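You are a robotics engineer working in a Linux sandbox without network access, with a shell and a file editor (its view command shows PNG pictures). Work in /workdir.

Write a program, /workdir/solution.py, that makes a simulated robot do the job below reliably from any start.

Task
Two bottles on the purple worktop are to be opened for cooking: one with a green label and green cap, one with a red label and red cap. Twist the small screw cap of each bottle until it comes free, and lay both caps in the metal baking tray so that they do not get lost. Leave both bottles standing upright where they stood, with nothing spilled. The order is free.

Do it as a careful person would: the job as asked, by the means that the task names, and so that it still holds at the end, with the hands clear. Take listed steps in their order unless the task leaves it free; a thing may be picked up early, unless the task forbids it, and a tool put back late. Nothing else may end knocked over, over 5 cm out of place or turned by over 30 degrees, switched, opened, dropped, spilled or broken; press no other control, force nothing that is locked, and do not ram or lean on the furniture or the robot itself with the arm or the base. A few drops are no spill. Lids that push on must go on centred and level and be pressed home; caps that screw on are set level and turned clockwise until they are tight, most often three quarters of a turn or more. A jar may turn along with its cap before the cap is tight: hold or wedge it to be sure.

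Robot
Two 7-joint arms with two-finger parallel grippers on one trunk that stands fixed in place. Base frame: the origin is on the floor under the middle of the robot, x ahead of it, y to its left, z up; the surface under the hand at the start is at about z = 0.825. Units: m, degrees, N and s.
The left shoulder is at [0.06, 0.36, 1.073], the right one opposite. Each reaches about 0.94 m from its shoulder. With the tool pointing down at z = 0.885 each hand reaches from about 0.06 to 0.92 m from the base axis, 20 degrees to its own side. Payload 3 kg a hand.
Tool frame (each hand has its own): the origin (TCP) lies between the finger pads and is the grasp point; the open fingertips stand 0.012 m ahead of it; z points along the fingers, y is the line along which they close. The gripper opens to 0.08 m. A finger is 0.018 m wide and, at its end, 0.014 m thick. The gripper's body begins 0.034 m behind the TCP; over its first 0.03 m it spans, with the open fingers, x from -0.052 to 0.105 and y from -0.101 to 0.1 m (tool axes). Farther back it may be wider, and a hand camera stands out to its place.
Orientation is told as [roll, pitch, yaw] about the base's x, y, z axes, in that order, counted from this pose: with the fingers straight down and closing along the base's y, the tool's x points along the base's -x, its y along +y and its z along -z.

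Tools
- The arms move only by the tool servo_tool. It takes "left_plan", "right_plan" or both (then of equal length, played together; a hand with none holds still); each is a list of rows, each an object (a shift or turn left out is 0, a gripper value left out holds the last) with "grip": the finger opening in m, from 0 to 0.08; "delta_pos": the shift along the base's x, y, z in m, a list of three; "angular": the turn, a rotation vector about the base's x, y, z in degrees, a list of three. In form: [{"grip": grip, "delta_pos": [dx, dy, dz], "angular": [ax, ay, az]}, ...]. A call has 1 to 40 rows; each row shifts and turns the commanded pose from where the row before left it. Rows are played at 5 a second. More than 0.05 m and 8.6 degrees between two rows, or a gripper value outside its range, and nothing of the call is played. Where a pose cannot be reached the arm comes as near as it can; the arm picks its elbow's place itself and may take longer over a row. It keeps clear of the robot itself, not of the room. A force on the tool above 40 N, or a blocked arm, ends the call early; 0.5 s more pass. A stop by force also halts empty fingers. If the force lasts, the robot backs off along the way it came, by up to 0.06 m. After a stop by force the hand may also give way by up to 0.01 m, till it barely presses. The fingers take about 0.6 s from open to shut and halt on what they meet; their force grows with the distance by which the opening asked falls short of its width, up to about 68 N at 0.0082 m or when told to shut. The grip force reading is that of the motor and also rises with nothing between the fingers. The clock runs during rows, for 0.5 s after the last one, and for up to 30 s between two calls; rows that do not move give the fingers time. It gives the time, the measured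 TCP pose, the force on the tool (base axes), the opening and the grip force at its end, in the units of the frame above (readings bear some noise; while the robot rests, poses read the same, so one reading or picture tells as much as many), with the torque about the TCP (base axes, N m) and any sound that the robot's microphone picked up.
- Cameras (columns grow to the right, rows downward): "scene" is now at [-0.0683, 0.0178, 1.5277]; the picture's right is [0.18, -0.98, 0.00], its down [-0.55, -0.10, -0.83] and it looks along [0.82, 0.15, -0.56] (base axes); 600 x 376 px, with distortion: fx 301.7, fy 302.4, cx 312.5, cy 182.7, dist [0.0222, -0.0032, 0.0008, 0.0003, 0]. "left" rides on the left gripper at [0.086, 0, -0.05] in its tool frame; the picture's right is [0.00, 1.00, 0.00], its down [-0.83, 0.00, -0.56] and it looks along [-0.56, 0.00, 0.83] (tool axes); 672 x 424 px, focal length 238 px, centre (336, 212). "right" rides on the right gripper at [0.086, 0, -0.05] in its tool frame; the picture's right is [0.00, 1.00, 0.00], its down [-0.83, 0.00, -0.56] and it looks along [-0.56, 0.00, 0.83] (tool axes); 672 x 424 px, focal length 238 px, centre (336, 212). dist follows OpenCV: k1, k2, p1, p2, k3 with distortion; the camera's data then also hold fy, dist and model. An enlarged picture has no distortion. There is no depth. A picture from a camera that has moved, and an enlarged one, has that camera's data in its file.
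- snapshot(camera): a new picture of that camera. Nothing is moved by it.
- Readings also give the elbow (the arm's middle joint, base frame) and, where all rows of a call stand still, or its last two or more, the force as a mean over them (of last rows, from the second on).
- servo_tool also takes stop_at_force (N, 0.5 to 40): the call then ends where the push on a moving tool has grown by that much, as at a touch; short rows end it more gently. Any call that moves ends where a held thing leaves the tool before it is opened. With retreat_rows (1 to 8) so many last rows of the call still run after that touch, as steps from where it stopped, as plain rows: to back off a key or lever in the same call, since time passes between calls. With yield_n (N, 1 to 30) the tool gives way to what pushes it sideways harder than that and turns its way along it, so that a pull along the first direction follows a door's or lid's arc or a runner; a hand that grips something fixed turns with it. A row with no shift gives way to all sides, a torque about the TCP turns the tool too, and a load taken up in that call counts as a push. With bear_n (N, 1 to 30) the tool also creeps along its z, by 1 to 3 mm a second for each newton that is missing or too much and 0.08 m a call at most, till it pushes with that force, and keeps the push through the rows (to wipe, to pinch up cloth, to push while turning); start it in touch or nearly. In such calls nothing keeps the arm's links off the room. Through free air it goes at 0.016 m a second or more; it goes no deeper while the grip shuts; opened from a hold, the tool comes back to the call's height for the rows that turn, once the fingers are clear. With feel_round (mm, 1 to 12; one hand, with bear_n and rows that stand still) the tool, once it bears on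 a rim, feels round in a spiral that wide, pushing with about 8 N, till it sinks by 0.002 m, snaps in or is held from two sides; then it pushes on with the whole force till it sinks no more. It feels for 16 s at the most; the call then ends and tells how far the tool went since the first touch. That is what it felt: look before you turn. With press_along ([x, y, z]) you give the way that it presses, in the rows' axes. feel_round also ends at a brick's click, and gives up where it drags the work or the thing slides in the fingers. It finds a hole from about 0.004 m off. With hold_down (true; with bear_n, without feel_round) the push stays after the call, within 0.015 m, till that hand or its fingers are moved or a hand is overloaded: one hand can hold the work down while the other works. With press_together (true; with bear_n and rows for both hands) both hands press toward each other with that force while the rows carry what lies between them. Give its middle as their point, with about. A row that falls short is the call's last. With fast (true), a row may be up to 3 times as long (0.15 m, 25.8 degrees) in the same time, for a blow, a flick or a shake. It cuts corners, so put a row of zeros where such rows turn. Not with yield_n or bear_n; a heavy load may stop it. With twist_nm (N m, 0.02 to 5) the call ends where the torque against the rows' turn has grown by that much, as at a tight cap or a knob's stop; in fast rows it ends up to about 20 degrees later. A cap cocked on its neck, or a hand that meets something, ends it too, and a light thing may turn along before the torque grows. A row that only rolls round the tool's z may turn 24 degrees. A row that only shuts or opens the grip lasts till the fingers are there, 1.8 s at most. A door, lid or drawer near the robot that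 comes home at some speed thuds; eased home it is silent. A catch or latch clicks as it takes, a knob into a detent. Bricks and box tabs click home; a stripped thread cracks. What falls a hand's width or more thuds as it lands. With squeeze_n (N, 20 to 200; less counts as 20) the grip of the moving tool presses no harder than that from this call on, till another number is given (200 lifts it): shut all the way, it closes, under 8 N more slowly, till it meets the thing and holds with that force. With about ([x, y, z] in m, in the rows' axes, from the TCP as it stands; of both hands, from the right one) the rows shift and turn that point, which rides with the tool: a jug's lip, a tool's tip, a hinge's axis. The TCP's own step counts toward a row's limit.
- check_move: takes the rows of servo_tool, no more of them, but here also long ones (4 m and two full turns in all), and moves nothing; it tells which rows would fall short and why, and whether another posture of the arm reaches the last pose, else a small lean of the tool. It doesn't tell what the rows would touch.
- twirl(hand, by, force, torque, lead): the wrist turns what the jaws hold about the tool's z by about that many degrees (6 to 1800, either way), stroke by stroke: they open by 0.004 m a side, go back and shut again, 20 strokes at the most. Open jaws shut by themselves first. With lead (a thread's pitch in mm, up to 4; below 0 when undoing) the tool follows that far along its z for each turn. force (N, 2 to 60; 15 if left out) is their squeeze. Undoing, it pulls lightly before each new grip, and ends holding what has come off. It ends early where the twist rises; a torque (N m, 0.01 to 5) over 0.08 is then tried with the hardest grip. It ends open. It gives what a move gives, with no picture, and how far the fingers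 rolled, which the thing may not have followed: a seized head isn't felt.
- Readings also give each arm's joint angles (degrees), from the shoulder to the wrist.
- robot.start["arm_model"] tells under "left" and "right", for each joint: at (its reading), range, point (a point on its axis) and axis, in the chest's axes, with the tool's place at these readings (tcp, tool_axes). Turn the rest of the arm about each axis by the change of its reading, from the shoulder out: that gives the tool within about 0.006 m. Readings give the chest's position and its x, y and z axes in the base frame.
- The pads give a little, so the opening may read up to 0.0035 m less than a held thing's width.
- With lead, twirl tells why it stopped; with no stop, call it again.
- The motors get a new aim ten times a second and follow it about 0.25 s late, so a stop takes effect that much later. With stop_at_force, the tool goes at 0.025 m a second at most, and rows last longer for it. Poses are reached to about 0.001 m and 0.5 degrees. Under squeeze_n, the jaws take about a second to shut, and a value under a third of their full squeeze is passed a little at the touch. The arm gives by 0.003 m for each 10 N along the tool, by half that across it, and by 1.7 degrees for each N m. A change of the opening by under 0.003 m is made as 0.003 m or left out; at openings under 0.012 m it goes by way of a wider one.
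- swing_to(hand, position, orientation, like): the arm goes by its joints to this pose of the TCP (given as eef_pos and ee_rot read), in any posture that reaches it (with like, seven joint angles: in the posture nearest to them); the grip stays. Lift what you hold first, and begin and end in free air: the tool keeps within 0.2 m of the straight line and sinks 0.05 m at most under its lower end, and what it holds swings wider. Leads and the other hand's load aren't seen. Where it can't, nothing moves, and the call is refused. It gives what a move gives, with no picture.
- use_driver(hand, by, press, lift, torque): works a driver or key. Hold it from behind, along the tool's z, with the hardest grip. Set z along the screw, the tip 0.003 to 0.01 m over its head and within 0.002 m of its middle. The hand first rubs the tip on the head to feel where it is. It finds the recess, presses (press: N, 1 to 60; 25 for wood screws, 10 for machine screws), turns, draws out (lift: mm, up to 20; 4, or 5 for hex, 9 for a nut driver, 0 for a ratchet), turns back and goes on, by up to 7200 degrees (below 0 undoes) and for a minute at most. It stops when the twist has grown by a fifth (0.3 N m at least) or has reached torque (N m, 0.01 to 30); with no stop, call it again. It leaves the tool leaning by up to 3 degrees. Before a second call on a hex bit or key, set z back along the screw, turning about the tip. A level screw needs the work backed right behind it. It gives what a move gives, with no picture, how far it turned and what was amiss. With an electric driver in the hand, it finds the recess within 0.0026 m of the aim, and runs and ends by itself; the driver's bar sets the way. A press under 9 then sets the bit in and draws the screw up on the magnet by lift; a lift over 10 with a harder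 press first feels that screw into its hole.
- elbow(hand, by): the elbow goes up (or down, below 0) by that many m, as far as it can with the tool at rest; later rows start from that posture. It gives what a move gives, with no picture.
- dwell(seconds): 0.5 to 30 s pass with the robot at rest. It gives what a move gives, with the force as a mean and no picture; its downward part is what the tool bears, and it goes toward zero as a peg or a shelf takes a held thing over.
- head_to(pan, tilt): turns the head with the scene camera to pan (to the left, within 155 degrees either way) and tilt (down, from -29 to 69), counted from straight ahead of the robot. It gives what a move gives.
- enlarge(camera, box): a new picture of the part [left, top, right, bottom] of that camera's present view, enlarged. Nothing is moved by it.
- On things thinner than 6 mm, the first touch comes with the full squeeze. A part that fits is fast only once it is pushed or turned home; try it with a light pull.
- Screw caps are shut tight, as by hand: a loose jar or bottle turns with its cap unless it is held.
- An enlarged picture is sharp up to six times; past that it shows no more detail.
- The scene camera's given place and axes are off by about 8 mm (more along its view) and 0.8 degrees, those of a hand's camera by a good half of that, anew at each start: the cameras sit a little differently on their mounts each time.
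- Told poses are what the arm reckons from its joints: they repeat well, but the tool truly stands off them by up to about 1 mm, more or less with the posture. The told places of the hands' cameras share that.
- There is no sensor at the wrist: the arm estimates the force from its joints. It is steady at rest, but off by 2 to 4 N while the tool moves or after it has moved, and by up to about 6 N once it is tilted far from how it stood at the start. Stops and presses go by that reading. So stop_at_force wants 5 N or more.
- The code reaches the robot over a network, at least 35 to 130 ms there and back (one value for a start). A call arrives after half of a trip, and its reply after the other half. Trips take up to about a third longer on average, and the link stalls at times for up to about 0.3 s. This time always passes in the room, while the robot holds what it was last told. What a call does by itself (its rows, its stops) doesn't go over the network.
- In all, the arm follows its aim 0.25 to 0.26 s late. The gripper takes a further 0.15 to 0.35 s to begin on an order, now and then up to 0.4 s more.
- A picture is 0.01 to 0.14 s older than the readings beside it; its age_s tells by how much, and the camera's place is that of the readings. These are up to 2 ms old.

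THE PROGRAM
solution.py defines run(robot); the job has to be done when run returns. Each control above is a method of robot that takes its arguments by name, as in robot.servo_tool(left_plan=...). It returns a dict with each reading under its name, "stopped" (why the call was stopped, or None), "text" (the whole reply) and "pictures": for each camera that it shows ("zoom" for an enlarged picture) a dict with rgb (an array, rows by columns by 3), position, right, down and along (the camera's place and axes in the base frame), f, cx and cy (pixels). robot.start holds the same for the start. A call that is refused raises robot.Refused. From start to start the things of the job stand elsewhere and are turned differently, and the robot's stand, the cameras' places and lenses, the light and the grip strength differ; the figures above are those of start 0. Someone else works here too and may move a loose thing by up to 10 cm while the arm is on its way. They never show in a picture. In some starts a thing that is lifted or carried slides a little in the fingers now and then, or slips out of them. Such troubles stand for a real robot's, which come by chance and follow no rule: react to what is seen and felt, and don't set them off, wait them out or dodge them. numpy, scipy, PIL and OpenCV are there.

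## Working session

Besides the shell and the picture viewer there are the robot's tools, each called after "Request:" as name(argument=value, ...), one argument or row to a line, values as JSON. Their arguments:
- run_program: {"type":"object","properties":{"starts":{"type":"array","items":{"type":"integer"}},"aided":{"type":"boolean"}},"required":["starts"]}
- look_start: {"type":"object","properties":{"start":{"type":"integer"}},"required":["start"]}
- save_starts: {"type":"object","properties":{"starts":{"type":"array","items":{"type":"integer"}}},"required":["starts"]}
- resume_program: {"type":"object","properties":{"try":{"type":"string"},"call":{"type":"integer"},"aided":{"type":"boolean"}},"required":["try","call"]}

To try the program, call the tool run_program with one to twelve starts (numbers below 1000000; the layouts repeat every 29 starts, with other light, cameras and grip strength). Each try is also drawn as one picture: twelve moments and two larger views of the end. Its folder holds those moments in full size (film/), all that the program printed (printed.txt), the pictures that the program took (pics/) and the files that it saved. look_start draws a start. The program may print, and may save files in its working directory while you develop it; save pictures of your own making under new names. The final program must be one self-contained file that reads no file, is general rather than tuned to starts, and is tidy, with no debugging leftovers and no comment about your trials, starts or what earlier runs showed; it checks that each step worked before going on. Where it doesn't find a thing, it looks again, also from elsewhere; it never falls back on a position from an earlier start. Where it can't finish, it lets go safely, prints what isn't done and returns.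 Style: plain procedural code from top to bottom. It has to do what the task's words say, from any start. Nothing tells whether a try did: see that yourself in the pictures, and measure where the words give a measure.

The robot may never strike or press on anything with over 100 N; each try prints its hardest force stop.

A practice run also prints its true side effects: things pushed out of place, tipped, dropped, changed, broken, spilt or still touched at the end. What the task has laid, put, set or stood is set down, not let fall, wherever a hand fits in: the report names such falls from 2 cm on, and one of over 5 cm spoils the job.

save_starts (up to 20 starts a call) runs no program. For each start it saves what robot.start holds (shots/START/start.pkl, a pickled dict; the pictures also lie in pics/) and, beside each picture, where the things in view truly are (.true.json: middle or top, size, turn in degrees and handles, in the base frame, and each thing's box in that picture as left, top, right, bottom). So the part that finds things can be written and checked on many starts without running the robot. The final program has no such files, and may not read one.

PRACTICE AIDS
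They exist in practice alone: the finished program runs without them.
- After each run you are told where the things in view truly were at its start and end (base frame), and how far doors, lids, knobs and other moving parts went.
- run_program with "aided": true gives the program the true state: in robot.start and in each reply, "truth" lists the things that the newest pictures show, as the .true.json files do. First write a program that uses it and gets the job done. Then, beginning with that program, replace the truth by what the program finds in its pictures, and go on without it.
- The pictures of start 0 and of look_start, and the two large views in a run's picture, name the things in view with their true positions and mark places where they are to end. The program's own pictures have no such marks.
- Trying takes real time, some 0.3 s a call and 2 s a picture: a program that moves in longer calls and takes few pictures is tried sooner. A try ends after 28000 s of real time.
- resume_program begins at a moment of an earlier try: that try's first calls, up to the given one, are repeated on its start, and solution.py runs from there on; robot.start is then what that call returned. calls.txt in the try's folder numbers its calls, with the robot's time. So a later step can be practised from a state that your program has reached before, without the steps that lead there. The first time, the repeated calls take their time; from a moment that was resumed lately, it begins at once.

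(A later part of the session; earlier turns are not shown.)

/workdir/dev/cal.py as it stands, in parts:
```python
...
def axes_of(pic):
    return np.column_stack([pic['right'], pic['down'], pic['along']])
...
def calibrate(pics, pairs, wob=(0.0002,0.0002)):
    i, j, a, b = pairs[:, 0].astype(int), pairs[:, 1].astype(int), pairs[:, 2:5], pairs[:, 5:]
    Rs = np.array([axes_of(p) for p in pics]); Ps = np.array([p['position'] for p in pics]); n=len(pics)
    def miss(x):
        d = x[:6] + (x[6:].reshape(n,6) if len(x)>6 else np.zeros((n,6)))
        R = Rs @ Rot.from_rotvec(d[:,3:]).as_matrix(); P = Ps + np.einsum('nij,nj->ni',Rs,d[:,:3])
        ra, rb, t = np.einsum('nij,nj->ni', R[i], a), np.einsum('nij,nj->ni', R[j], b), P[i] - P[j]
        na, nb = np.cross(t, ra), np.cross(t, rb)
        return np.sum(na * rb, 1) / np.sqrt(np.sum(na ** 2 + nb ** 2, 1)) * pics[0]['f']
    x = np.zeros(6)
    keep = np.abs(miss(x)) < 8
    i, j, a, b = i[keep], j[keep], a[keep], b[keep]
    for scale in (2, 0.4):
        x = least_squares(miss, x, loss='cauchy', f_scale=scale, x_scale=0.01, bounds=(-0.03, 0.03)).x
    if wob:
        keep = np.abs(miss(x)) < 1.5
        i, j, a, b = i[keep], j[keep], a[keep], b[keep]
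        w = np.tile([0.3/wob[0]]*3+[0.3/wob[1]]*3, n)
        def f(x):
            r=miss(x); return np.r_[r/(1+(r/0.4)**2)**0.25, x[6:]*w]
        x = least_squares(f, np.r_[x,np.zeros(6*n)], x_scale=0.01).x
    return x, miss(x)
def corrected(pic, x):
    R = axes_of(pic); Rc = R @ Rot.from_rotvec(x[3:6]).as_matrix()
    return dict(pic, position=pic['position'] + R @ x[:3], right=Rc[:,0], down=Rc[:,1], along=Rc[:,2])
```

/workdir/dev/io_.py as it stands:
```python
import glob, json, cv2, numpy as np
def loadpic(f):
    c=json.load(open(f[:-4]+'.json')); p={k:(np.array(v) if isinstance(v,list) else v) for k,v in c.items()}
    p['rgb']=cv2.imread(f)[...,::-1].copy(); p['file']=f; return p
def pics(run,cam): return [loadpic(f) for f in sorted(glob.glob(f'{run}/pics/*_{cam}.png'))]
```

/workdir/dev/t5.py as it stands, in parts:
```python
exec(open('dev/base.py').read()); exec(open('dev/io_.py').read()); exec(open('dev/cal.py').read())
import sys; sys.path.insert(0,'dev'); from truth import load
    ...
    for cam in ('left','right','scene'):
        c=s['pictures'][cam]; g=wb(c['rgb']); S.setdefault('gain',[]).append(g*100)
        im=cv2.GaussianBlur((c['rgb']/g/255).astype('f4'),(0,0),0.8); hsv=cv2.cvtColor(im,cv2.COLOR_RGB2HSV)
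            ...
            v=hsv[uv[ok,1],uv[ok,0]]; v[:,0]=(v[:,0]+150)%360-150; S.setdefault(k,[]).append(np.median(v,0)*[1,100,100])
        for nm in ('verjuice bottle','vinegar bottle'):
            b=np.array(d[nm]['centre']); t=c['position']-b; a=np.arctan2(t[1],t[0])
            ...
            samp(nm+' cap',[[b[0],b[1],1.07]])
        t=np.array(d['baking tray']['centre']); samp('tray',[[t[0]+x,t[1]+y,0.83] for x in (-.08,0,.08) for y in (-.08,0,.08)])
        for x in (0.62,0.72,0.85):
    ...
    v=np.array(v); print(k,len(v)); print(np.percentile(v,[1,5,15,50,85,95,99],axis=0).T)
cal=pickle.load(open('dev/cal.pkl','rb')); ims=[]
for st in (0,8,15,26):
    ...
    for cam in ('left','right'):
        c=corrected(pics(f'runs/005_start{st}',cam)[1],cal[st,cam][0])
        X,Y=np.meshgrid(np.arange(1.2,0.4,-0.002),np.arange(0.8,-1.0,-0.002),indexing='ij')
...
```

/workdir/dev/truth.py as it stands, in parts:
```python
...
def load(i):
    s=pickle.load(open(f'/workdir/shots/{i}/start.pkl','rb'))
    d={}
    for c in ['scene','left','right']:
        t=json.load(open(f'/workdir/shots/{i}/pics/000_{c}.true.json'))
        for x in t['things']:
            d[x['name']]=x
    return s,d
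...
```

View /workdir/dev/a.png

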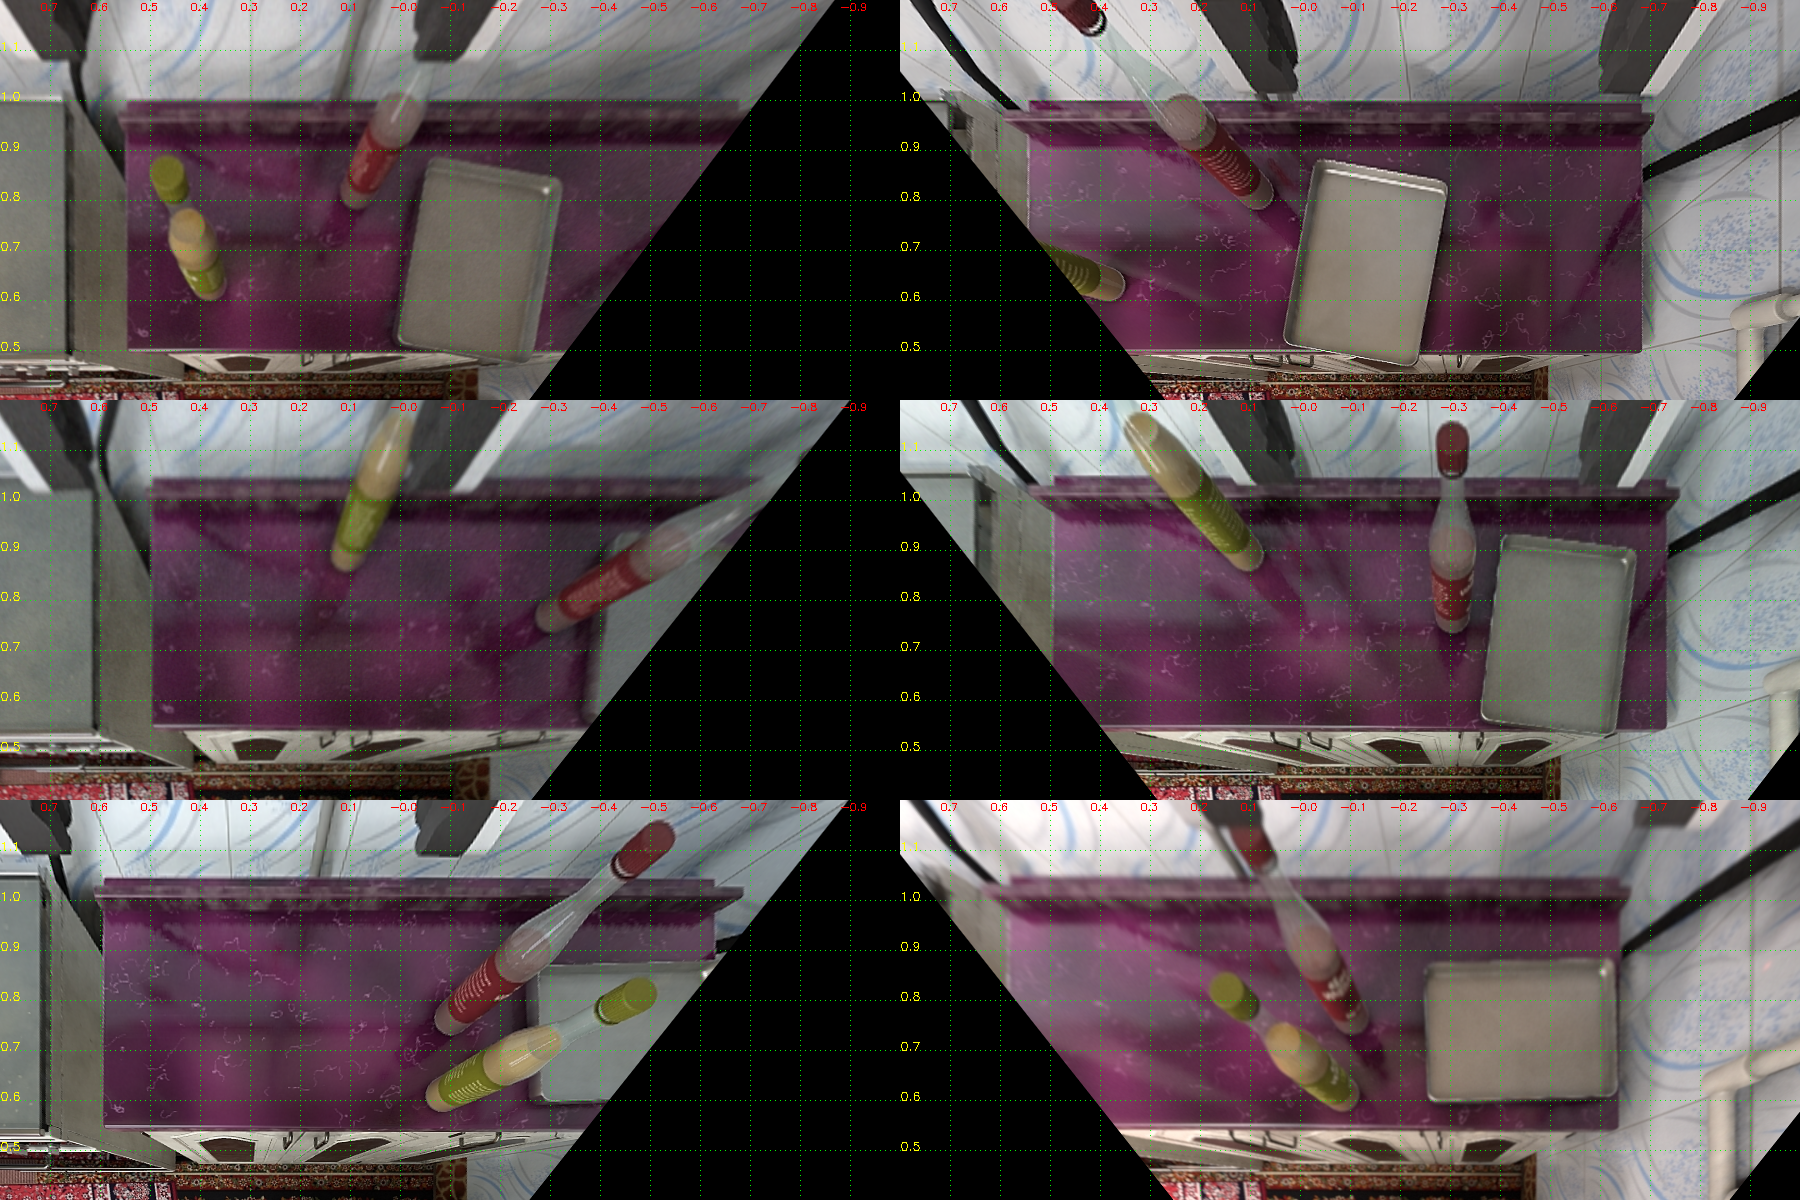

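```bash
cd /workdir; cat > dev/t6.py <<'E'
exec(open('dev/base.py').read()); exec(open('dev/io_.py').read()); exec(open('dev/cal.py').read())
def proj(c,W):
    C=(W-c['position'])@axes_of(c); z=np.where(C[...,2]>0.01,C[...,2],np.nan); return np.nan_to_num(np.stack([c['f']*C[...,0]/z+c['cx']-0.5, c['f']*C[...,1]/z+c['cy']-0.5],-1),nan=-9).astype('f4')
cal=pickle.load(open('dev/cal.pkl','rb'))
def view(c,W,ga,gb):
    uv=proj(c,W); o=cv2.remap(c['rgb'][...,::-1].copy(),uv[...,0],uv[...,1],cv2.INTER_LINEAR)
    for i in range(0,o.shape[0],40): o[i,::5]=(0,255,0); cv2.putText(o,'%.1f'%ga[i],(0,i+10),0,0.35,(0,0,255))
    for i in range(0,o.shape[1],40): o[::5,i]=(0,255,0); cv2.putText(o,'%.2f'%gb[i],(i,20),0,0.3,(255,0,0))
    return o
a=np.array([1.05,-0.439]); b=np.array([0.63,-0.63])
zs=1.8-0.0025*np.arange(400); xs=1.1-0.0025*np.arange(240)
Z,X=np.meshgrid(zs,xs,indexing='ij'); W=np.stack([X,a[1]+(X-a[0])*(b[1]-a[1])/(b[0]-a[0]),Z],-1)
ims=[]
s=pickle.load(open('shots/18/start.pkl','rb')); ims.append(view(s['pictures']['scene'],W,zs,xs))
s=pickle.load(open('shots/27/start.pkl','rb')); ims.append(view(s['pictures']['scene'],W,zs,xs))
L=[corrected(p,cal[0,'left'][0]) for p in pics('runs/005_start0','left')]; R=[corrected(p,cal[0,'right'][0]) for p in pics('runs/005_start0','right')]
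ims.append(view(L[5],W,zs,xs))
xs=1.1-0.0025*np.arange(400); ys=-0.5-0.0025*np.arange(240); X,Y=np.meshgrid(xs,ys,indexing='ij')
ims.append(view(R[3],np.stack([X,Y,0*X],-1),xs,ys))
ims.append(view(R[1],np.stack([X,Y,0*X+1.0],-1),xs,ys))
ims.append(view(R[4],np.stack([X,Y,0*X+1.0],-1),xs,ys))
top=np.hstack(ims); ims=[]
ys=1.0-0.0025*np.arange(240); X,Y=np.meshgrid(xs,ys,indexing='ij')
for z in (0.85,0.88):
  for c in (L[0],L[4],R[2]): ims.append(view(c,np.stack([X,Y,0*X+z],-1),xs,ys))
cv2.imwrite('dev/a.png',np.vstack([top,np.hstack(ims)]))
E
python3 dev/t6.py
```

```text
(no output)
```

View /workdir/dev/a.png

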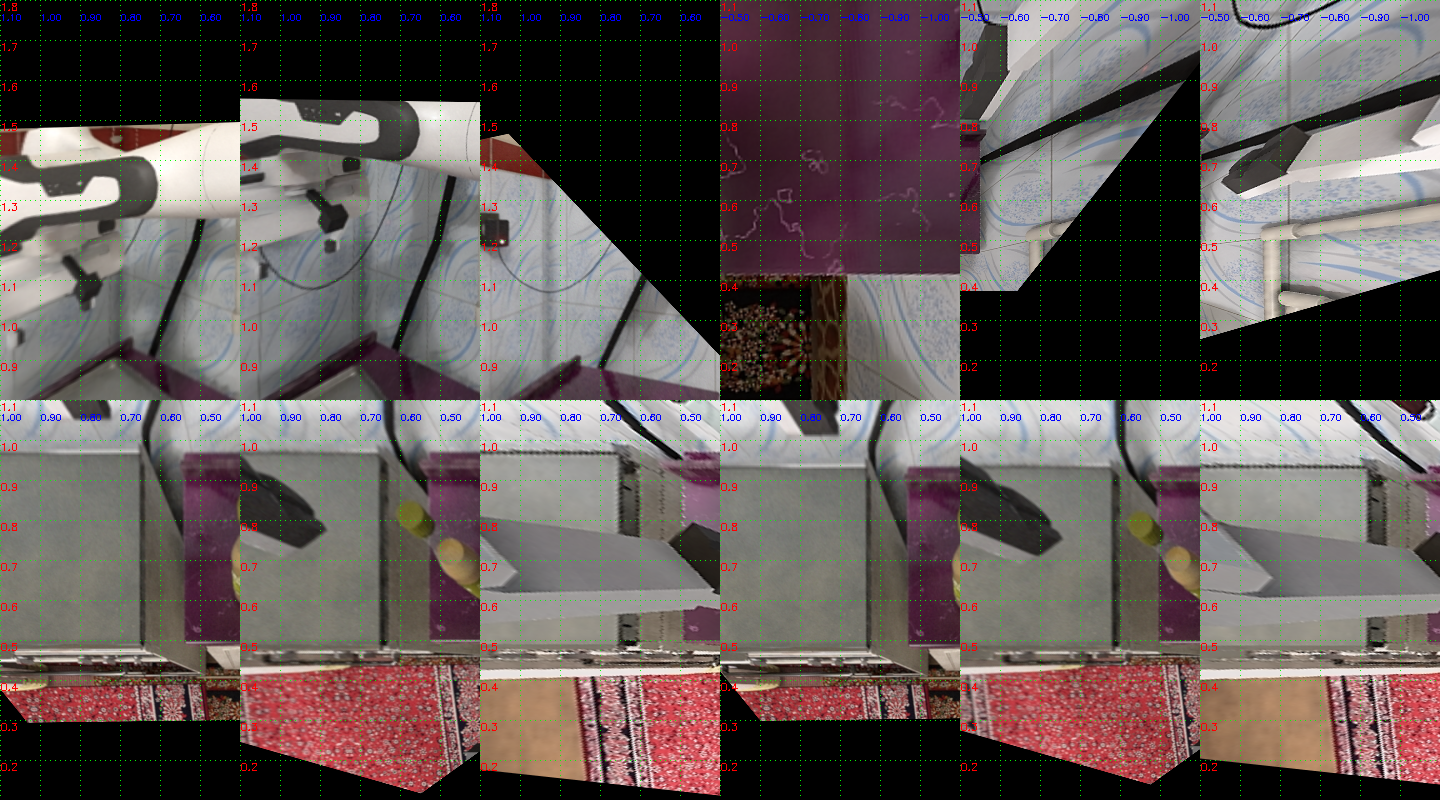

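```bash
cd /workdir; mkdir -p src; cat > src/a_head.py <<'E'
"""Unscrew the caps of the green and the red bottle and lay them in the baking tray.

The left hand holds a bottle by its body and sets it down where the right hand reaches the cap
from above. The right hand twists the cap off and lays it in the tray, and the bottle goes back
to its place. A bottle beyond the left hand's reach is fetched and put back by the right hand,
and one that is in the way is set aside meanwhile.
"""
import cv2
import numpy as np
from scipy.optimize import least_squares
from scipy.spatial.transform import Rotation

# The things of the job (m). Heights are counted from the worktop.
TOP = 0.825
BOTTLE_R, LABEL_LOW, LABEL_HIGH = 0.034, 0.031, 0.123
CAP_R, CAP_LOW, CAP_HIGH = 0.017, 0.235, 0.251
TRAY_HALF = np.array([0.18, 0.13])
COLOURS = ('green', 'red')
HANDS = ('left', 'right')
DOWN = np.diag([-1.0, 1.0, -1.0])


class Trouble(Exception):
    """A step did not work out."""


def heading(degrees):
    a = np.radians(degrees)
    return np.stack([np.cos(a), np.sin(a)], -1)


def at_height(xy, z):
    xy = np.asarray(xy, float)
    return np.concatenate([xy, np.broadcast_to(np.asarray(z, float), xy.shape[:-1])[..., None]], -1)


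def grid(low, high, step):
    axes = [np.arange(a, b + 1e-9, step) for a, b in zip(low, high)]
    return np.stack(np.meshgrid(*axes, indexing='ij'), -1)
E
cat > src/b_see.py <<'E'


# ---------------------------------------------------------------- pictures

def camera_axes(raw):
    return np.column_stack([raw['right'], raw['down'], raw['along']])


def matched_rays(raws):
    """Rows of (picture, other picture, ray, other ray) for features seen in two pictures."""
    sift = cv2.SIFT_create(nfeatures=2500, contrastThreshold=0.012, enable_precise_upscale=True)
    found = {}
    for i, raw in enumerate(raws):
        keys, desc = sift.detectAndCompute(cv2.cvtColor(raw['rgb'], cv2.COLOR_RGB2GRAY), None)
        if len(keys) > 10:
            uv = np.array([k.pt for k in keys]) + 0.5
            rays = at_height((uv - [raw['cx'], raw['cy']]) / raw['f'], 1.0)
            found[i] = rays / np.linalg.norm(rays, axis=1, keepdims=True), np.sqrt(desc / desc.sum(1, keepdims=True))
    rows = []
    for i, j in [(i, j) for i in found for j in found if j < i]:
        for best, second in cv2.BFMatcher().knnMatch(found[i][1], found[j][1], k=2):
            a, b = found[i][0][best.queryIdx], found[j][0][best.trainIdx]
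            if best.distance < 0.8 * second.distance and np.linalg.norm(a - b) > 0.02:
                rows.append([i, j, *a, *b])
    return np.array(rows).reshape(-1, 8)


def calibrate(raws):
    """How a hand camera truly sits on its mount, and its colour cast; None if the views don't tell."""
    axes = np.array([camera_axes(raw) for raw in raws])
    places = np.array([raw['position'] for raw in raws])

    def miss(offset, rows):
        turned, moved = axes @ Rotation.from_rotvec(offset[3:]).as_matrix(), places + axes @ offset[:3]
        i, j = rows[:, 0].astype(int), rows[:, 1].astype(int)
        a = np.einsum('nij,nj->ni', turned[i], rows[:, 2:5])
        b = np.einsum('nij,nj->ni', turned[j], rows[:, 5:8])
        na, nb = np.cross(moved[i] - moved[j], a), np.cross(moved[i] - moved[j], b)
        return raws[0]['f'] * np.sum(na * b, 1) / np.sqrt(np.sum(na ** 2 + nb ** 2, 1) + 1e-12)

    offset = np.zeros(6)
    rows = matched_rays(raws)
    rows = rows[np.abs(miss(offset, rows)) < 8]
    if len(rows) < 300:
        return None
    for scale in (2.0, 0.4):
        offset = least_squares(miss, offset, args=(rows,), loss='cauchy', f_scale=scale,
                               x_scale=0.01, bounds=(-0.04, 0.04)).x
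    if np.median(np.abs(miss(offset, rows))) > 0.4:
        return None
    pixels = np.concatenate([raw['rgb'][::3, ::3].reshape(-1, 3) for raw in raws]).astype(float)
    most = pixels.max(1)
    pale = pixels[(most > 70) & (most < 250) & (np.ptp(pixels, axis=1) < 0.25 * most)]
    return {'offset': offset, 'cast': np.median(pale / pale.mean(1, keepdims=True), axis=0)}


def ramp(value, zero, one):
    return np.clip((value - zero) / (one - zero), 0, 1)


def develop(raw, mount):
    """A picture with its true camera pose and a soft mask for each colour that matters."""
    image = (raw['rgb'] / mount['cast'] / 255).astype(np.float32)
    hue, sat, val = cv2.split(cv2.cvtColor(cv2.GaussianBlur(image, (0, 0), 0.8), cv2.COLOR_RGB2HSV))
    hue = (hue + 180) % 360 - 180
    lit = ramp(val, 0.04, 0.08)
    grey = lit * ramp(sat, 0.28, 0.18) * (1 - ramp(sat, 0.08, 0.14) * ramp(np.abs(hue + 45), 45, 30))
    grey[int(raw['cy']) + 45:] = 0  # the hand's own fingers fill the lower part
    axes = camera_axes(raw)
    return {'image': image, 'f': raw['f'], 'centre': np.array([raw['cx'], raw['cy']]) - 0.5,
            'place': raw['position'] + axes @ mount['offset'][:3],
            'axes': axes @ Rotation.from_rotvec(mount['offset'][3:]).as_matrix(),
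            'green': lit * ramp(sat, 0.28, 0.40) * ramp(hue, 41, 47) * ramp(hue, 90, 75),
            'red': lit * ramp(sat, 0.36, 0.46) * ramp(hue, -17, -11) * ramp(hue, 12, 6),
            'purple': lit * ramp(sat, 0.10, 0.20) * ramp(hue, -85, -65) * ramp(hue, -12, -20),
            'grey': grey}


def project(pic, points):
    local = (points - pic['place']) @ pic['axes']
    uv = pic['f'] * local[..., :2] / np.maximum(local[..., 2:], 0.01) + pic['centre']
    return np.where(local[..., 2:] > 0.01, uv, -1000.0)


def sample(image, uv):
    """The image's values at a two-dimensional array of pixel places; 0 outside of it."""
    return cv2.remap(image.astype(np.float32), np.clip(uv, -1000, 5000).astype(np.float32), None, cv2.INTER_LINEAR)


def in_frame(pic, uv, border=3):
    return np.all((uv > border) & (uv < np.array(pic['image'].shape[1::-1]) - 1 - border), axis=-1)


def plan_view(pics, mask, cells, z):
    """A colour mask on a level grid: its mean over the pictures that show each cell."""
    uvs = [project(pic, at_height(cells, z)) for pic in pics]
    total = sum(sample(pic[mask], uv) for pic, uv in zip(pics, uvs))
    return total / np.maximum(sum(in_frame(pic, uv, 0) * 1.0 for pic, uv in zip(pics, uvs)), 1)


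# ---------------------------------------------------------------- finding things

def find_worktop(pics):
    """The near right and far left corner of the worktop's free surface, or None."""
    cells = grid((0.3, -1.0), (1.3, 1.0), 0.005)
    purple = (plan_view(pics, 'purple', cells, TOP) > 0.4).astype(np.uint8)
    count, parts, stats, _ = cv2.connectedComponentsWithStats(purple)
    if count < 2 or stats[1:, cv2.CC_STAT_AREA].max() * 0.005 ** 2 < 0.2:
        return None
    top = parts == 1 + stats[1:, cv2.CC_STAT_AREA].argmax()
    rows, columns = np.flatnonzero(top.sum(1) > 60), np.flatnonzero(top.sum(0) > 12)
    upstand = [0.05, 0.0]
    return np.array([cells[rows[0], columns[0]], cells[rows[-1], columns[-1]] - upstand])


def round_points(pic, xy, radius, angles, heights):
    """Points on upright cylinders at xy; the angles count from the side that faces the camera."""
    to_camera = pic['place'][:2] - xy
    facing = np.degrees(np.arctan2(to_camera[..., 1], to_camera[..., 0]))
    ring = xy[..., None, :] + np.asarray(radius)[..., None] * heading(facing[..., None] + angles)
    return at_height(ring, TOP + heights)


def outline(pic, xy, part):
    """Pixels on the outline of a bottle's label or cap, and the outward direction at each."""
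    radius, low, high = (BOTTLE_R, LABEL_LOW, LABEL_HIGH) if part == 'label' else (CAP_R, CAP_LOW, CAP_HIGH)
    away = np.linalg.norm(pic['place'][:2] - xy)
    graze = np.degrees(np.arccos(min(radius / max(away, 1e-6), 0.9)))
    side, arc = np.linspace(0.12, 0.88, 14), np.linspace(-0.8, 0.8, 14)
    lines = [(np.full(14, sign * graze), low + (high - low) * side) for sign in (1, -1)]
    if part == 'label':
        lines += [(graze * arc, np.full(14, h)) for h in (low, high)]
    else:
        lines += [(180 + (180 - graze) * (arc + shift), np.full(14, high)) for shift in (-0.03, 0.03)]
    middle = project(pic, round_points(pic, xy, radius, np.zeros(1), (low + high) / 2))
    uv = np.array([project(pic, round_points(pic, xy, radius, *line)) for line in lines])
    normal = np.gradient(uv, axis=1)[..., ::-1] * [1, -1]
    normal /= np.linalg.norm(normal, axis=-1, keepdims=True) + 1e-9
    normal *= np.sign(np.sum(normal * (uv - middle), axis=(1, 2)))[:, None, None]
    return uv.reshape(-1, 2), normal.reshape(-1, 2)


def edges_near(pic, colour, uv, normal, reach):
    """Where the colour ends along each normal, within reach pixels; and where that is clear."""
    gap = 10
    steps = np.arange(-reach - gap / 4, reach + gap / 4 + 0.01, 0.25)
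    path = uv[:, None] + steps[:, None] * normal[:, None]
    mask, rgb = sample(pic[colour], path), sample(pic['image'], path)
    change = np.linalg.norm(rgb[:, gap + 3:3 - gap] - rgb[:, gap - 3:-3 - gap], axis=-1)
    ends = np.clip(mask[:, :-2 * gap] - mask[:, 2 * gap:], 0, 1)
    best = np.argmax(change * ends, axis=1)
    each = np.arange(len(uv))
    edge = path[each, best + gap]
    return edge, (ends[each, best] > 0.4) & in_frame(pic, edge)


def fit_round(pics, colour, xy, part):
    """Fit a label's or cap's outline. Gives its axis and, per picture, the share of it that fits."""
    for reach in (0.008, 0.004, 0.002, 0.002):
        marks = []
        for pic in pics:
            uv, normal = outline(pic, xy, part)
            middle = at_height(xy, TOP + (LABEL_HIGH / 1.5 if part == 'label' else CAP_HIGH))
            pixel = max((middle - pic['place']) @ pic['axes'][:, 2], 0.04) / pic['f']
            marks.append((pic, normal, *edges_near(pic, colour, uv, normal, max(reach / pixel, 2.0)), pixel))

        def miss(place):
            return np.array([np.sum((outline(pic, place, part)[0] - edge) * normal, 1) * clear / max(1, 0.0006 / pixel)
                             for pic, normal, edge, clear, pixel in marks])

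        xy = least_squares(lambda place: miss(place).ravel(), xy, loss='cauchy', f_scale=300 * reach,
                           x_scale=0.001, max_nfev=15).x
    return xy, np.mean((np.abs(miss(xy)) < 1.3) & np.array([mark[3] for mark in marks]), axis=1)


def find_bottle(pics, colour, low, high):
    """Where the bottle with this label stands between two corners; None if it isn't seen."""
    cells = grid(low, high, 0.006).reshape(-1, 2)
    angles, heights = np.meshgrid([-55, -28, 0, 28, 55], np.linspace(LABEL_LOW + 0.008, LABEL_HIGH - 0.008, 5))
    around = np.array([(BOTTLE_R + 0.012, a, h) for a in (-85, 85) for h in (0.05, 0.08, 0.11)]
                      + [(BOTTLE_R, a, h) for a in (-30, 0, 30) for h in (LABEL_LOW - 0.014, LABEL_HIGH + 0.014)])
    score = np.zeros(len(cells))
    for pic in pics:
        inside = sample(pic[colour], project(pic, round_points(pic, cells, BOTTLE_R, angles.ravel(), heights.ravel())))
        outside = sample(pic[colour], project(pic, round_points(pic, cells, *around.T)))
        score += np.maximum(inside.mean(1) - 1.5 * outside.mean(1), 0)
    xy, fits = fit_round(pics, colour, cells[score.argmax()], 'label')
    return xy if score.max() > 0.35 and fits.max() > 0.5 else None


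def tray_inset(tray, xy):
    """How far inside the tray's rim points lie (below 0: outside)."""
    local = (xy - tray[:2]) @ np.column_stack([heading(tray[2]), heading(tray[2] + 90)])
    over = np.abs(local) - TRAY_HALF
    return -np.linalg.norm(np.maximum(over, 0), axis=-1) - np.minimum(over.max(-1), 0)


def find_tray(pics, worktop):
    """The tray's middle and turn as (x, y, degrees): a grey rectangle with purple around it; or None."""
    cells = grid(worktop[0], worktop[1], 0.006)
    grey, purple = (plan_view(pics, mask, cells, TOP + 0.015).astype(np.float32) for mask in ('grey', 'purple'))
    patch = grid((-0.27, -0.27), (0.27, 0.27), 0.006)
    best, tray = 0.0, None
    for turn in range(0, 180, 3):
        inset = tray_inset(np.array([0, 0, turn]), patch)
        floor, rim, beyond = (band.astype(np.float32) / band.sum() for band in
                              (inset > 0, (inset > 0) & (inset < 0.04), (inset < 0) & (inset > -0.04)))
        score = (cv2.filter2D(grey - purple, -1, floor + rim, borderType=cv2.BORDER_CONSTANT)
                 + cv2.filter2D(purple - grey, -1, beyond, borderType=cv2.BORDER_CONSTANT)) / 3
        if score.max() > best:
            best, tray = score.max(), np.array([*cells.reshape(-1, 2)[score.argmax()], turn])
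    return tray if best > 0.4 else None
E
cat > dev/t7.py <<'E'
import sys,time,pickle; sys.path.insert(0,'dev'); from truth import load
exec(open('dev/io_.py').read()); exec(open('src/a_head.py').read()); exec(open('src/b_see.py').read().replace('return tray if best > 0.4 else None','return tray,best').replace('return xy if score.max() > 0.35 and fits.max() > 0.5 else None','return xy,score.max(),fits'))
np.set_printoptions(precision=2, suppress=True, linewidth=200)
import os
M=pickle.load(open('dev/mounts.pkl','rb')) if os.path.exists('dev/mounts.pkl') else {}
for st in [0,1,3,8,11,15,23,26]:
    s,d=load(st); P={}
    for cam in HANDS:
        raws=pics(f'runs/005_start{st}',cam)
        if (st,cam) not in M: M[st,cam]=calibrate(raws)
        P[cam]=[develop(r,M[st,cam]) for r in raws]
    allp=P['left'][1:]+P['right'][1:]
    t=time.time(); wt=find_worktop(allp); print(st,'worktop',wt.ravel(),round(time.time()-t,2))
    for col,nm in zip(COLOURS,('verjuice bottle','vinegar bottle')):
        tr=np.array(d[nm]['centre'][:2]); t=time.time()
        xy,sc,f=find_bottle(allp,col,*wt); print('  ',col,(xy-tr)*1000,round(sc,2),f,round(time.time()-t,2))
        xy,f=fit_round(allp,col,xy,'cap'); print('      cap',(xy-tr)*1000,f)
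        o=[find_bottle([p],col,*wt) for p in (P['left'][2],P['right'][2],P['left'][1],P['right'][1])]
        print('      single',' '.join(f'{(a-tr)*1000} s{b:.2f} f{c[0]:.2f}' for a,b,c in o))
    tr=np.array([*d['baking tray']['centre'][:2],d['baking tray']['yaw']%180]); t=time.time()
    for pp in (allp,P['right'][1:2],P['right'][2:3],P['right'][3:4]):
        x,b=find_tray(pp,wt); print('   tray',(x-tr)*[1000,1000,1],round(float(b),2),end='')
    print(round(time.time()-t,1))
pickle.dump(M,open('dev/mounts.pkl','wb'))
E
python3 dev/t7.py
```

```text
0 worktop [ 0.5  -0.68  0.95  0.55] 0.06
   green [1.66 1.17] 5.43 [0.7  0.52 0.43 0.71 0.62 0.12 0.   0.   0.   0.77] 0.67
      cap [ 0.5  -0.12] [0.89 1.   0.96 1.   0.98 0.   0.   0.   0.   0.79]
      single [167.25 -33.44] s0.76 f0.32 [ -130. -1066.] s0.00 f0.00 [2.66 1.58] s0.76 f0.71 [3.66 8.44] s0.51 f0.32
   red [3.06 1.75] 8.57 [0.64 0.71 0.36 0.71 0.71 0.91 0.82 0.34 0.8  0.91] 0.61
      cap [1.44 0.56] [0.   0.38 0.14 0.88 0.57 0.38 0.32 0.   0.   0.38]
      single [ 7.28 -3.34] s0.98 f0.70 [4.11 4.82] s0.98 f0.82 [ 7.34 -0.31] s0.98 f0.71 [4.26 2.86] s0.99 f0.88
   tray [11. -1.  1.] 0.68   tray [11. -1.  1.] 0.81   tray [11.  5.  1.] 0.72   tray [ 5. -1. -2.] 0.510.8
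1 worktop [ 0.5  -0.63  0.95  0.6 ] 0.05
   green [1.3  0.01] 7.22 [0.68 0.68 0.77 0.73 0.66 0.52 0.7  0.55 0.   0.79] 0.83
      cap [-1.49 -1.01] [1.   0.   0.88 0.73 1.   0.98 0.43 0.   0.   0.95]
      single [ 3.9  -2.03] s0.90 f0.84 [4.2  7.93] s0.95 f0.75 [ 3.76 -0.65] s0.88 f0.82 [1.12 4.81] s0.98 f0.80
   red [-0.42 -0.09] 6.96 [0.5  0.55 0.46 0.61 0.7  0.71 0.75 0.64 0.   0.68] 0.8
      cap [-0.21 -0.6 ] [0.93 0.64 0.84 0.82 0.93 0.25 0.16 0.   0.   0.88]
      single [ 0.6  -4.53] s0.79 f0.75 [1.7  5.18] s0.98 f0.88 [ 0.67 -2.95] s0.78 f0.70 [-0.24  1.65] s0.98 f0.75
   tray [ 5. -5.  0.] 0.68   tray [5. 1. 0.] 0.86   tray [5. 1. 0.] 0.87   tray [-1. -5.  0.] 0.650.9
3 worktop [ 0.55 -0.69  1.    0.55] 0.05
   green [1.62 0.18] 8.33 [0.71 0.73 0.8  0.77 0.71 0.7  0.68 0.66 0.64 0.66] 0.65
      cap [ 0.34 -0.8 ] [0.27 1.   0.48 1.   1.   0.96 0.32 0.16 0.   0.68]
      single [ 2.6  -1.63] s0.99 f0.86 [1.7  2.69] s0.88 f0.77 [ 3.25 -1.38] s0.93 f0.79 [1.96 1.44] s0.89 f0.68
   red [ 2.47 -0.71] 5.37 [0.3  0.41 0.39 0.48 0.16 0.62 0.73 0.   0.7  0.62] 0.67
      cap [-0.07 -0.65] [0.   0.41 0.   1.   0.68 0.38 0.25 0.   0.02 0.48]
      single [ 3.14 -2.48] s0.48 f0.41 [6.87 5.45] s0.96 f0.75 [ 3.06 -0.2 ] s0.18 f0.36 [7.5  2.22] s0.99 f0.61
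   tray [ 6. -7.  1.] 0.65   tray [ 6. -1.  1.] 0.84   tray [12. -1.  1.] 0.87   tray [ 0. -1.  1.] 0.590.9
8 worktop [ 0.55 -0.73  0.99  0.5 ] 0.05
   green [0.96 1.49] 8.48 [0.77 0.75 0.77 0.82 0.73 0.82 0.86 0.   0.73 0.93] 0.66
      cap [-0.07  1.07] [0.64 0.48 0.   0.79 0.88 0.39 0.38 0.   0.   0.71]
      single [ 4.8  -1.14] s0.99 f0.64 [3.89 5.42] s0.96 f0.86 [1.23 0.87] s0.96 f0.84 [1.09 1.91] s0.98 f0.77
   red [0.56 0.2 ] 7.84 [0.68 0.73 0.68 0.   0.66 0.64 0.59 0.55 0.75 0.75] 0.71
      cap [-2.76 -0.29] [0.   0.27 0.   0.   0.32 1.   0.   0.95 1.   0.96]
      single [ 3.86 -6.74] s0.96 f0.66 [2.37 2.01] s0.78 f0.57 [ 4.41 -5.57] s1.00 f0.70 [1.34 0.87] s0.88 f0.66
   tray [ 6. -6.  1.] 0.58   tray [0. 0. 1.] 0.8   tray [6. 0. 1.] 0.84   tray [ 6. -6.  1.] 0.560.9
11 worktop [ 0.5  -0.73  0.95  0.5 ] 0.05
   green [0.06 0.61] 7.71 [0.64 0.64 0.61 0.18 0.64 0.7  0.68 0.71 0.77 0.73] 0.65
      cap [0.14 0.21] [0.86 0.   0.   0.   1.   1.   0.3  0.96 0.88 0.96]
      single [ 0.48 -5.49] s0.90 f0.71 [0.37 1.89] s0.91 f0.70 [ 0.74 -1.76] s0.92 f0.64 [0.34 1.64] s0.89 f0.79
   red [ 1.3  -0.24] 7.03 [0.66 0.57 0.68 0.68 0.61 0.38 0.59 0.54 0.32 0.43] 0.7
      cap [-0.08 -0.03] [0.95 0.89 0.95 0.   0.98 0.93 0.98 0.95 0.95 0.41]
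      single [ 2.72 -5.75] s0.81 f0.64 [4.59 5.47] s0.84 f0.61 [ 1.93 -2.98] s0.79 f0.71 [3.02 3.67] s0.75 f0.55
   tray [ 2. -4. -1.] 0.62   tray [ 8. -4. -1.] 0.83   tray [ 8.  2. -1.] 0.83   tray [-4.  2. -1.] 0.650.8
15 worktop [ 0.55 -0.64  1.    0.6 ] 0.05
   green [-0.08 -0.64] 8.73 [0.84 0.84 0.75 0.5  0.75 0.64 0.57 0.64 0.57 0.59] 0.63
      cap [-0.02 -1.7 ] [0.52 0.   0.   0.   0.95 0.96 0.8  1.   0.89 1.  ]
      single [-0.41 -1.84] s1.00 f0.89 [1.1  1.56] s0.76 f0.62 [-0.59 -0.82] s0.99 f0.86 [0.52 0.05] s0.84 f0.68
   red [ 0.56 -2.15] 8.4 [0.79 0.73 0.73 0.77 0.82 0.59 0.61 0.68 0.55 0.61] 0.67
      cap [-0.81 -1.02] [0.64 0.57 0.27 0.   0.68 0.2  0.16 0.5  0.43 0.25]
      single [ 1.3  -5.58] s0.98 f0.75 [ 3.38 -0.57] s0.70 f0.68 [ 0.95 -3.94] s0.98 f0.71 [ 4.35 -1.24] s0.70 f0.52
   tray [-1.  1. -2.] 0.59   tray [ 5.  1. -2.] 0.8   tray [ 5.  7. -2.] 0.8   tray [-1.  1. -2.] 0.520.9
23 worktop [ 0.55 -0.68  1.    0.55] 0.05
   green [1.56 0.93] 6.26 [0.36 0.34 0.52 0.23 0.21 0.64 0.73 0.71 0.71 0.64] 0.62
      cap [-0.11 -0.04] [0.71 1.   0.   0.95 1.   1.   0.52 0.98 0.   0.96]
      single [ 2.02 -2.72] s0.62 f0.54 [3.89 5.87] s0.94 f0.88 [ 259.81 -179.88] s0.42 f0.25 [4.27 4.14] s0.94 f0.82
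   red [1.09 0.88] 9.16 [0.79 0.73 0.62 0.82 0.7  0.71 0.61 0.71 0.43 0.75] 0.63
      cap [-0.11 -0.24] [1.   1.   0.73 1.   0.48 1.   0.36 0.   0.   0.41]
      single [ 2.64 -2.03] s0.93 f0.86 [3.26 7.07] s0.93 f0.75 [ 1.39 -0.61] s0.97 f0.84 [1.91 2.69] s0.96 f0.86
   tray [ 9. -1.  2.] 0.61   tray [ 9. -1.  2.] 0.76   tray [9. 5. 2.] 0.73   tray [ 3. -1.  2.] 0.620.8
26 worktop [ 0.55 -0.73  0.99  0.5 ] 0.05
   green [ 0.41 -0.5 ] 5.99 [0.71 0.27 0.61 0.   0.73 0.52 0.62 0.05 0.66 0.71] 0.69
      cap [-0.71 -1.06] [0.   0.   0.   0.   0.46 0.96 0.93 0.88 1.   0.93]
      single [-0.12  2.04] s0.18 f0.27 [0.25 0.87] s0.66 f0.61 [ 1.11 -1.35] s1.00 f0.70 [-0.19 -0.7 ] s0.70 f0.55
   red [ 1.23 -1.06] 6.75 [0.79 0.61 0.66 0.3  0.7  0.62 0.77 0.68 0.61 0.34] 0.69
      cap [-0.43 -1.21] [0.52 0.46 0.   0.   0.61 1.   1.   1.   0.41 0.39]
      single [ 4.97 -9.36] s0.73 f0.54 [3.7  0.59] s0.79 f0.71 [ 1.83 -2.07] s0.80 f0.73 [ 3.74 -0.93] s0.74 f0.68
   tray [ 1.  1. -1.] 0.48   tray [ 7.  1. -1.] 0.64   tray [ 7.  1. -1.] 0.58   tray [-5.  1. -1.] 0.550.9
```

```bash
cd /workdir; cat > dev/t8.py <<'E'
import sys,time,pickle; sys.path.insert(0,'dev'); from truth import load
exec(open('dev/io_.py').read()); exec(open('src/a_head.py').read()); exec(open('src/b_see.py').read())
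np.set_printoptions(precision=2, suppress=True, linewidth=200)
M=pickle.load(open('dev/mounts.pkl','rb'))
res={}
for st in [0,1,3,8,11,15,23,26]:
    s,d=load(st)
    P=[develop(r,M[st,cam]) for cam in HANDS for r in pics(f'runs/005_start{st}',cam)]
    for col,nm in zip(COLOURS,('verjuice bottle','vinegar bottle')):
        tr=np.array(d[nm]['centre'][:2])
        for p in P:
          for part in ('label','cap'):
            uv,n=outline(p,tr,part); e,ok=edges_near(p,col,uv,n,5)
            names=('BOTTLE_R','LABEL_LOW','LABEL_HIGH') if part=='label' else ('CAP_R','CAP_HIGH','CAP_HIGH')
            for k,sl in zip(names,(slice(0,28),slice(28,42),slice(42,56))):
                globals()[k]+=0.001; uv2,_=outline(p,tr,part); globals()[k]-=0.001
                g=np.sum((uv2-uv)*n,1)[sl]; r=np.sum((e-uv)*n,1)[sl]; o=ok[sl]&(np.abs(g)>0.2)
                if o.mean()>0.6: res.setdefault((col,k),[]).append(np.median(r[o]/g[o]))
for k,v in res.items(): print(k,globals()[k[1]],len(v),np.percentile(v,[10,25,50,75,90]))
E
python3 dev/t8.py
```

```text
('green', 'BOTTLE_R') 0.034 78 [-0.67 -0.46  0.    0.58  0.8 ]
('green', 'CAP_R') 0.017 70 [-0.73 -0.48 -0.25  0.    0.24]
('green', 'CAP_HIGH') 0.251 134 [-3.75 -1.96 -0.88 -0.02  0.01]
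('green', 'LABEL_HIGH') 0.123 74 [-0.52  0.62  1.2   1.87  2.15]
('green', 'LABEL_LOW') 0.031 51 [5.16 5.8  6.69 7.43 9.88]
('red', 'BOTTLE_R') 0.034 81 [-1.84 -1.29 -0.57  0.    0.44]
('red', 'LABEL_LOW') 0.031 56 [ 5.16  5.72  6.66  8.04 11.98]
('red', 'LABEL_HIGH') 0.123 82 [-0.68  0.    0.91  1.74  2.23]
('red', 'CAP_R') 0.017 68 [-1.47 -0.67 -0.33  0.    0.  ]
('red', 'CAP_HIGH') 0.251 115 [-9.29 -4.04 -1.96 -0.42  0.28]
```

```bash
cd /workdir; sed -i 's/BOTTLE_R, LABEL_LOW, LABEL_HIGH = 0.034, 0.031, 0.123/BOTTLE_R, LABEL_LOW, LABEL_HIGH = 0.034, 0.037, 0.124/' src/a_head.py
cat > src/c_arm.py <<'E'


# ---------------------------------------------------------------- the arms

# The hand and wrist as balls in the tool frame: x, y, z, radius.
HAND_BALLS = np.array(
    [(0, side * y, z, radius) for side in (1, -1) for y, z, radius in (
        (0.047, 0.002, 0.013), (0.054, -0.02, 0.016), (0.088, -0.049, 0.017), (0.025, -0.062, 0.032),
        (0.073, -0.064, 0.032), (0.073, -0.098, 0.032), (0.068, -0.128, 0.028))]
    + [(0.085, 0, -0.052, 0.022), (0.055, 0, -0.075, 0.025), (0, 0, -0.11, 0.047),
       (0, 0, -0.165, 0.052), (0, 0, -0.235, 0.058)])
# The forearm as balls: back from the wrist, toward its side plate, radius.
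FOREARM_BALLS = np.array([(0, 0, 0.062), (0, 0.07, 0.062), (0.08, 0.085, 0.045), (0.15, 0.06, 0.055),
                          (0.22, 0.01, 0.065), (0.3, 0, 0.07)])
BALL_RADII = np.concatenate([HAND_BALLS[:, 3], FOREARM_BALLS[:, 2], [0.11]])


def arm_model(start, hand):
    told = start['arm_model'][hand]
    chest, origin = np.array(start['chest axes']).T, np.array(start['chest position'])
    axis = np.array(told['axis']) @ chest.T
    return {'side': 1 if hand == 'left' else -1, 'at': np.array(told['at']), 'range': np.array(told['range']).T,
            'point': np.array(told['point']) @ chest.T + origin,
            'axis': axis / np.linalg.norm(axis, axis=1, keepdims=True),
            'tcp': chest @ told['tcp'] + origin,
            'tool': Rotation.from_matrix(chest @ np.array(told['tool_axes']).T).as_matrix()}


def forward(arm, q):
    """For rows of joint angles: the TCP, the tool's axes, and each joint's point and axis."""
    turn, shift = np.tile(np.eye(3), (len(q), 1, 1)), np.zeros((len(q), 3))
    points, axes = np.empty((2, len(q), 7, 3))
    angle = np.radians(q - arm['at'])[..., None, None]
    for j in range(7):
        points[:, j], axes[:, j] = turn @ arm['point'][j] + shift, turn @ arm['axis'][j]
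        k = np.cross(np.eye(3), arm['axis'][j])
        turn = turn @ (np.eye(3) + np.sin(angle[:, j]) * k + (1 - np.cos(angle[:, j])) * (k @ k))
        shift = points[:, j] - turn @ arm['point'][j]
    return turn @ arm['tcp'] + shift, turn @ arm['tool'], points, axes


def inverse(arm, q, place, axes, rounds):
    """The joint angles nearest to q that reach tool poses, as the servo finds them, and the miss."""
    for left in range(rounds, -1, -1):
        tcp, tool, points, joint_axes = forward(arm, q)
        miss = np.hstack([place - tcp, 0.3 * Rotation.from_matrix(axes @ tool.transpose(0, 2, 1)).as_rotvec()])
        if left:
            jac = np.concatenate([np.cross(joint_axes, tcp[:, None] - points), 0.3 * joint_axes], 2)
            step = (jac @ np.linalg.solve(jac.transpose(0, 2, 1) @ jac + 1e-4 * np.eye(6), miss[..., None]))[..., 0]
            step /= np.maximum(1, 2 * np.abs(step).max(1, keepdims=True))
            q = np.clip(q + np.degrees(step), *arm['range'])
    return q, np.linalg.norm(miss, axis=1)


def balls(arm, q):
    """The middles of the balls that stand for the hand, forearm and elbow."""
    tcp, tool, points, axes = forward(arm, q)
    wrist, elbow = points[:, 4:5], points[:, 3:4]
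    back, plate = arm['side'] * axes[:, 4:5], -arm['side'] * axes[:, 5:6]
    return np.concatenate([tcp[:, None] + HAND_BALLS[:, :3] @ tool.transpose(0, 2, 1),
                           wrist + FOREARM_BALLS[:, :1] * back + FOREARM_BALLS[:, 1:2] * plate, elbow], 1)
E
cat > dev/t9.py <<'E'
import sys,time,pickle; sys.path.insert(0,'dev'); from truth import load
exec(open('dev/io_.py').read())
for f in 'a_head b_see c_arm'.split(): exec(open(f'src/{f}.py').read())
s,d=load(7); A={h:arm_model(s,h) for h in HANDS}
Q={'left':np.array([[-0.7, 22.4, 22.7, 124.2, 127.6, 47.7, -158.2]]),'right':np.array([[25.1, 30.8, 16.5, 58.6, -8.5, 91.5, 39.2]])}
def draw(raw,QQ,hands):
    p=develop(raw,{'offset':np.zeros(6),'cast':np.ones(3)}); o=cv2.resize(raw['rgb'][...,::-1],None,fx=1.5,fy=1.5)
    for h in hands:
        B=balls(A[h],QQ[h])[0]
        for b,r in zip(B,BALL_RADII):
            v=b-p['place']; dist=np.linalg.norm(v); v/=dist; e1=np.cross(v,[0,0.1,1]); e1/=np.linalg.norm(e1); e2=np.cross(v,e1); a=np.linspace(0,6.28,30)[:,None]
            uv=project(p,b+r*(np.cos(a)*e1+np.sin(a)*e2))
            if (uv>-900).all(): cv2.polylines(o,[np.int32(uv*1.5)],True,(0,255,0),1)
    return cv2.copyMakeBorder(o,0,636-o.shape[0],0,0,0)
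a=draw(loadpic('runs/004_start7/pics/017_scene.png'),Q,HANDS); b=draw(loadpic('runs/004_start7/pics/016_right.png'),Q,['left'])
c=draw(s['pictures']['scene'],{h:A[h]['at'][None] for h in HANDS},HANDS)
s,d=load(6); A={h:arm_model(s,h) for h in HANDS}
e=draw(s['pictures']['scene'],{h:A[h]['at'][None] for h in HANDS},HANDS); e=cv2.copyMakeBorder(e,0,0,0,108,0)
cv2.imwrite('dev/a.png',np.vstack([np.hstack([a,b]),np.hstack([c,e])]))
E
python3 dev/t9.py
```

```text
(no output)
```

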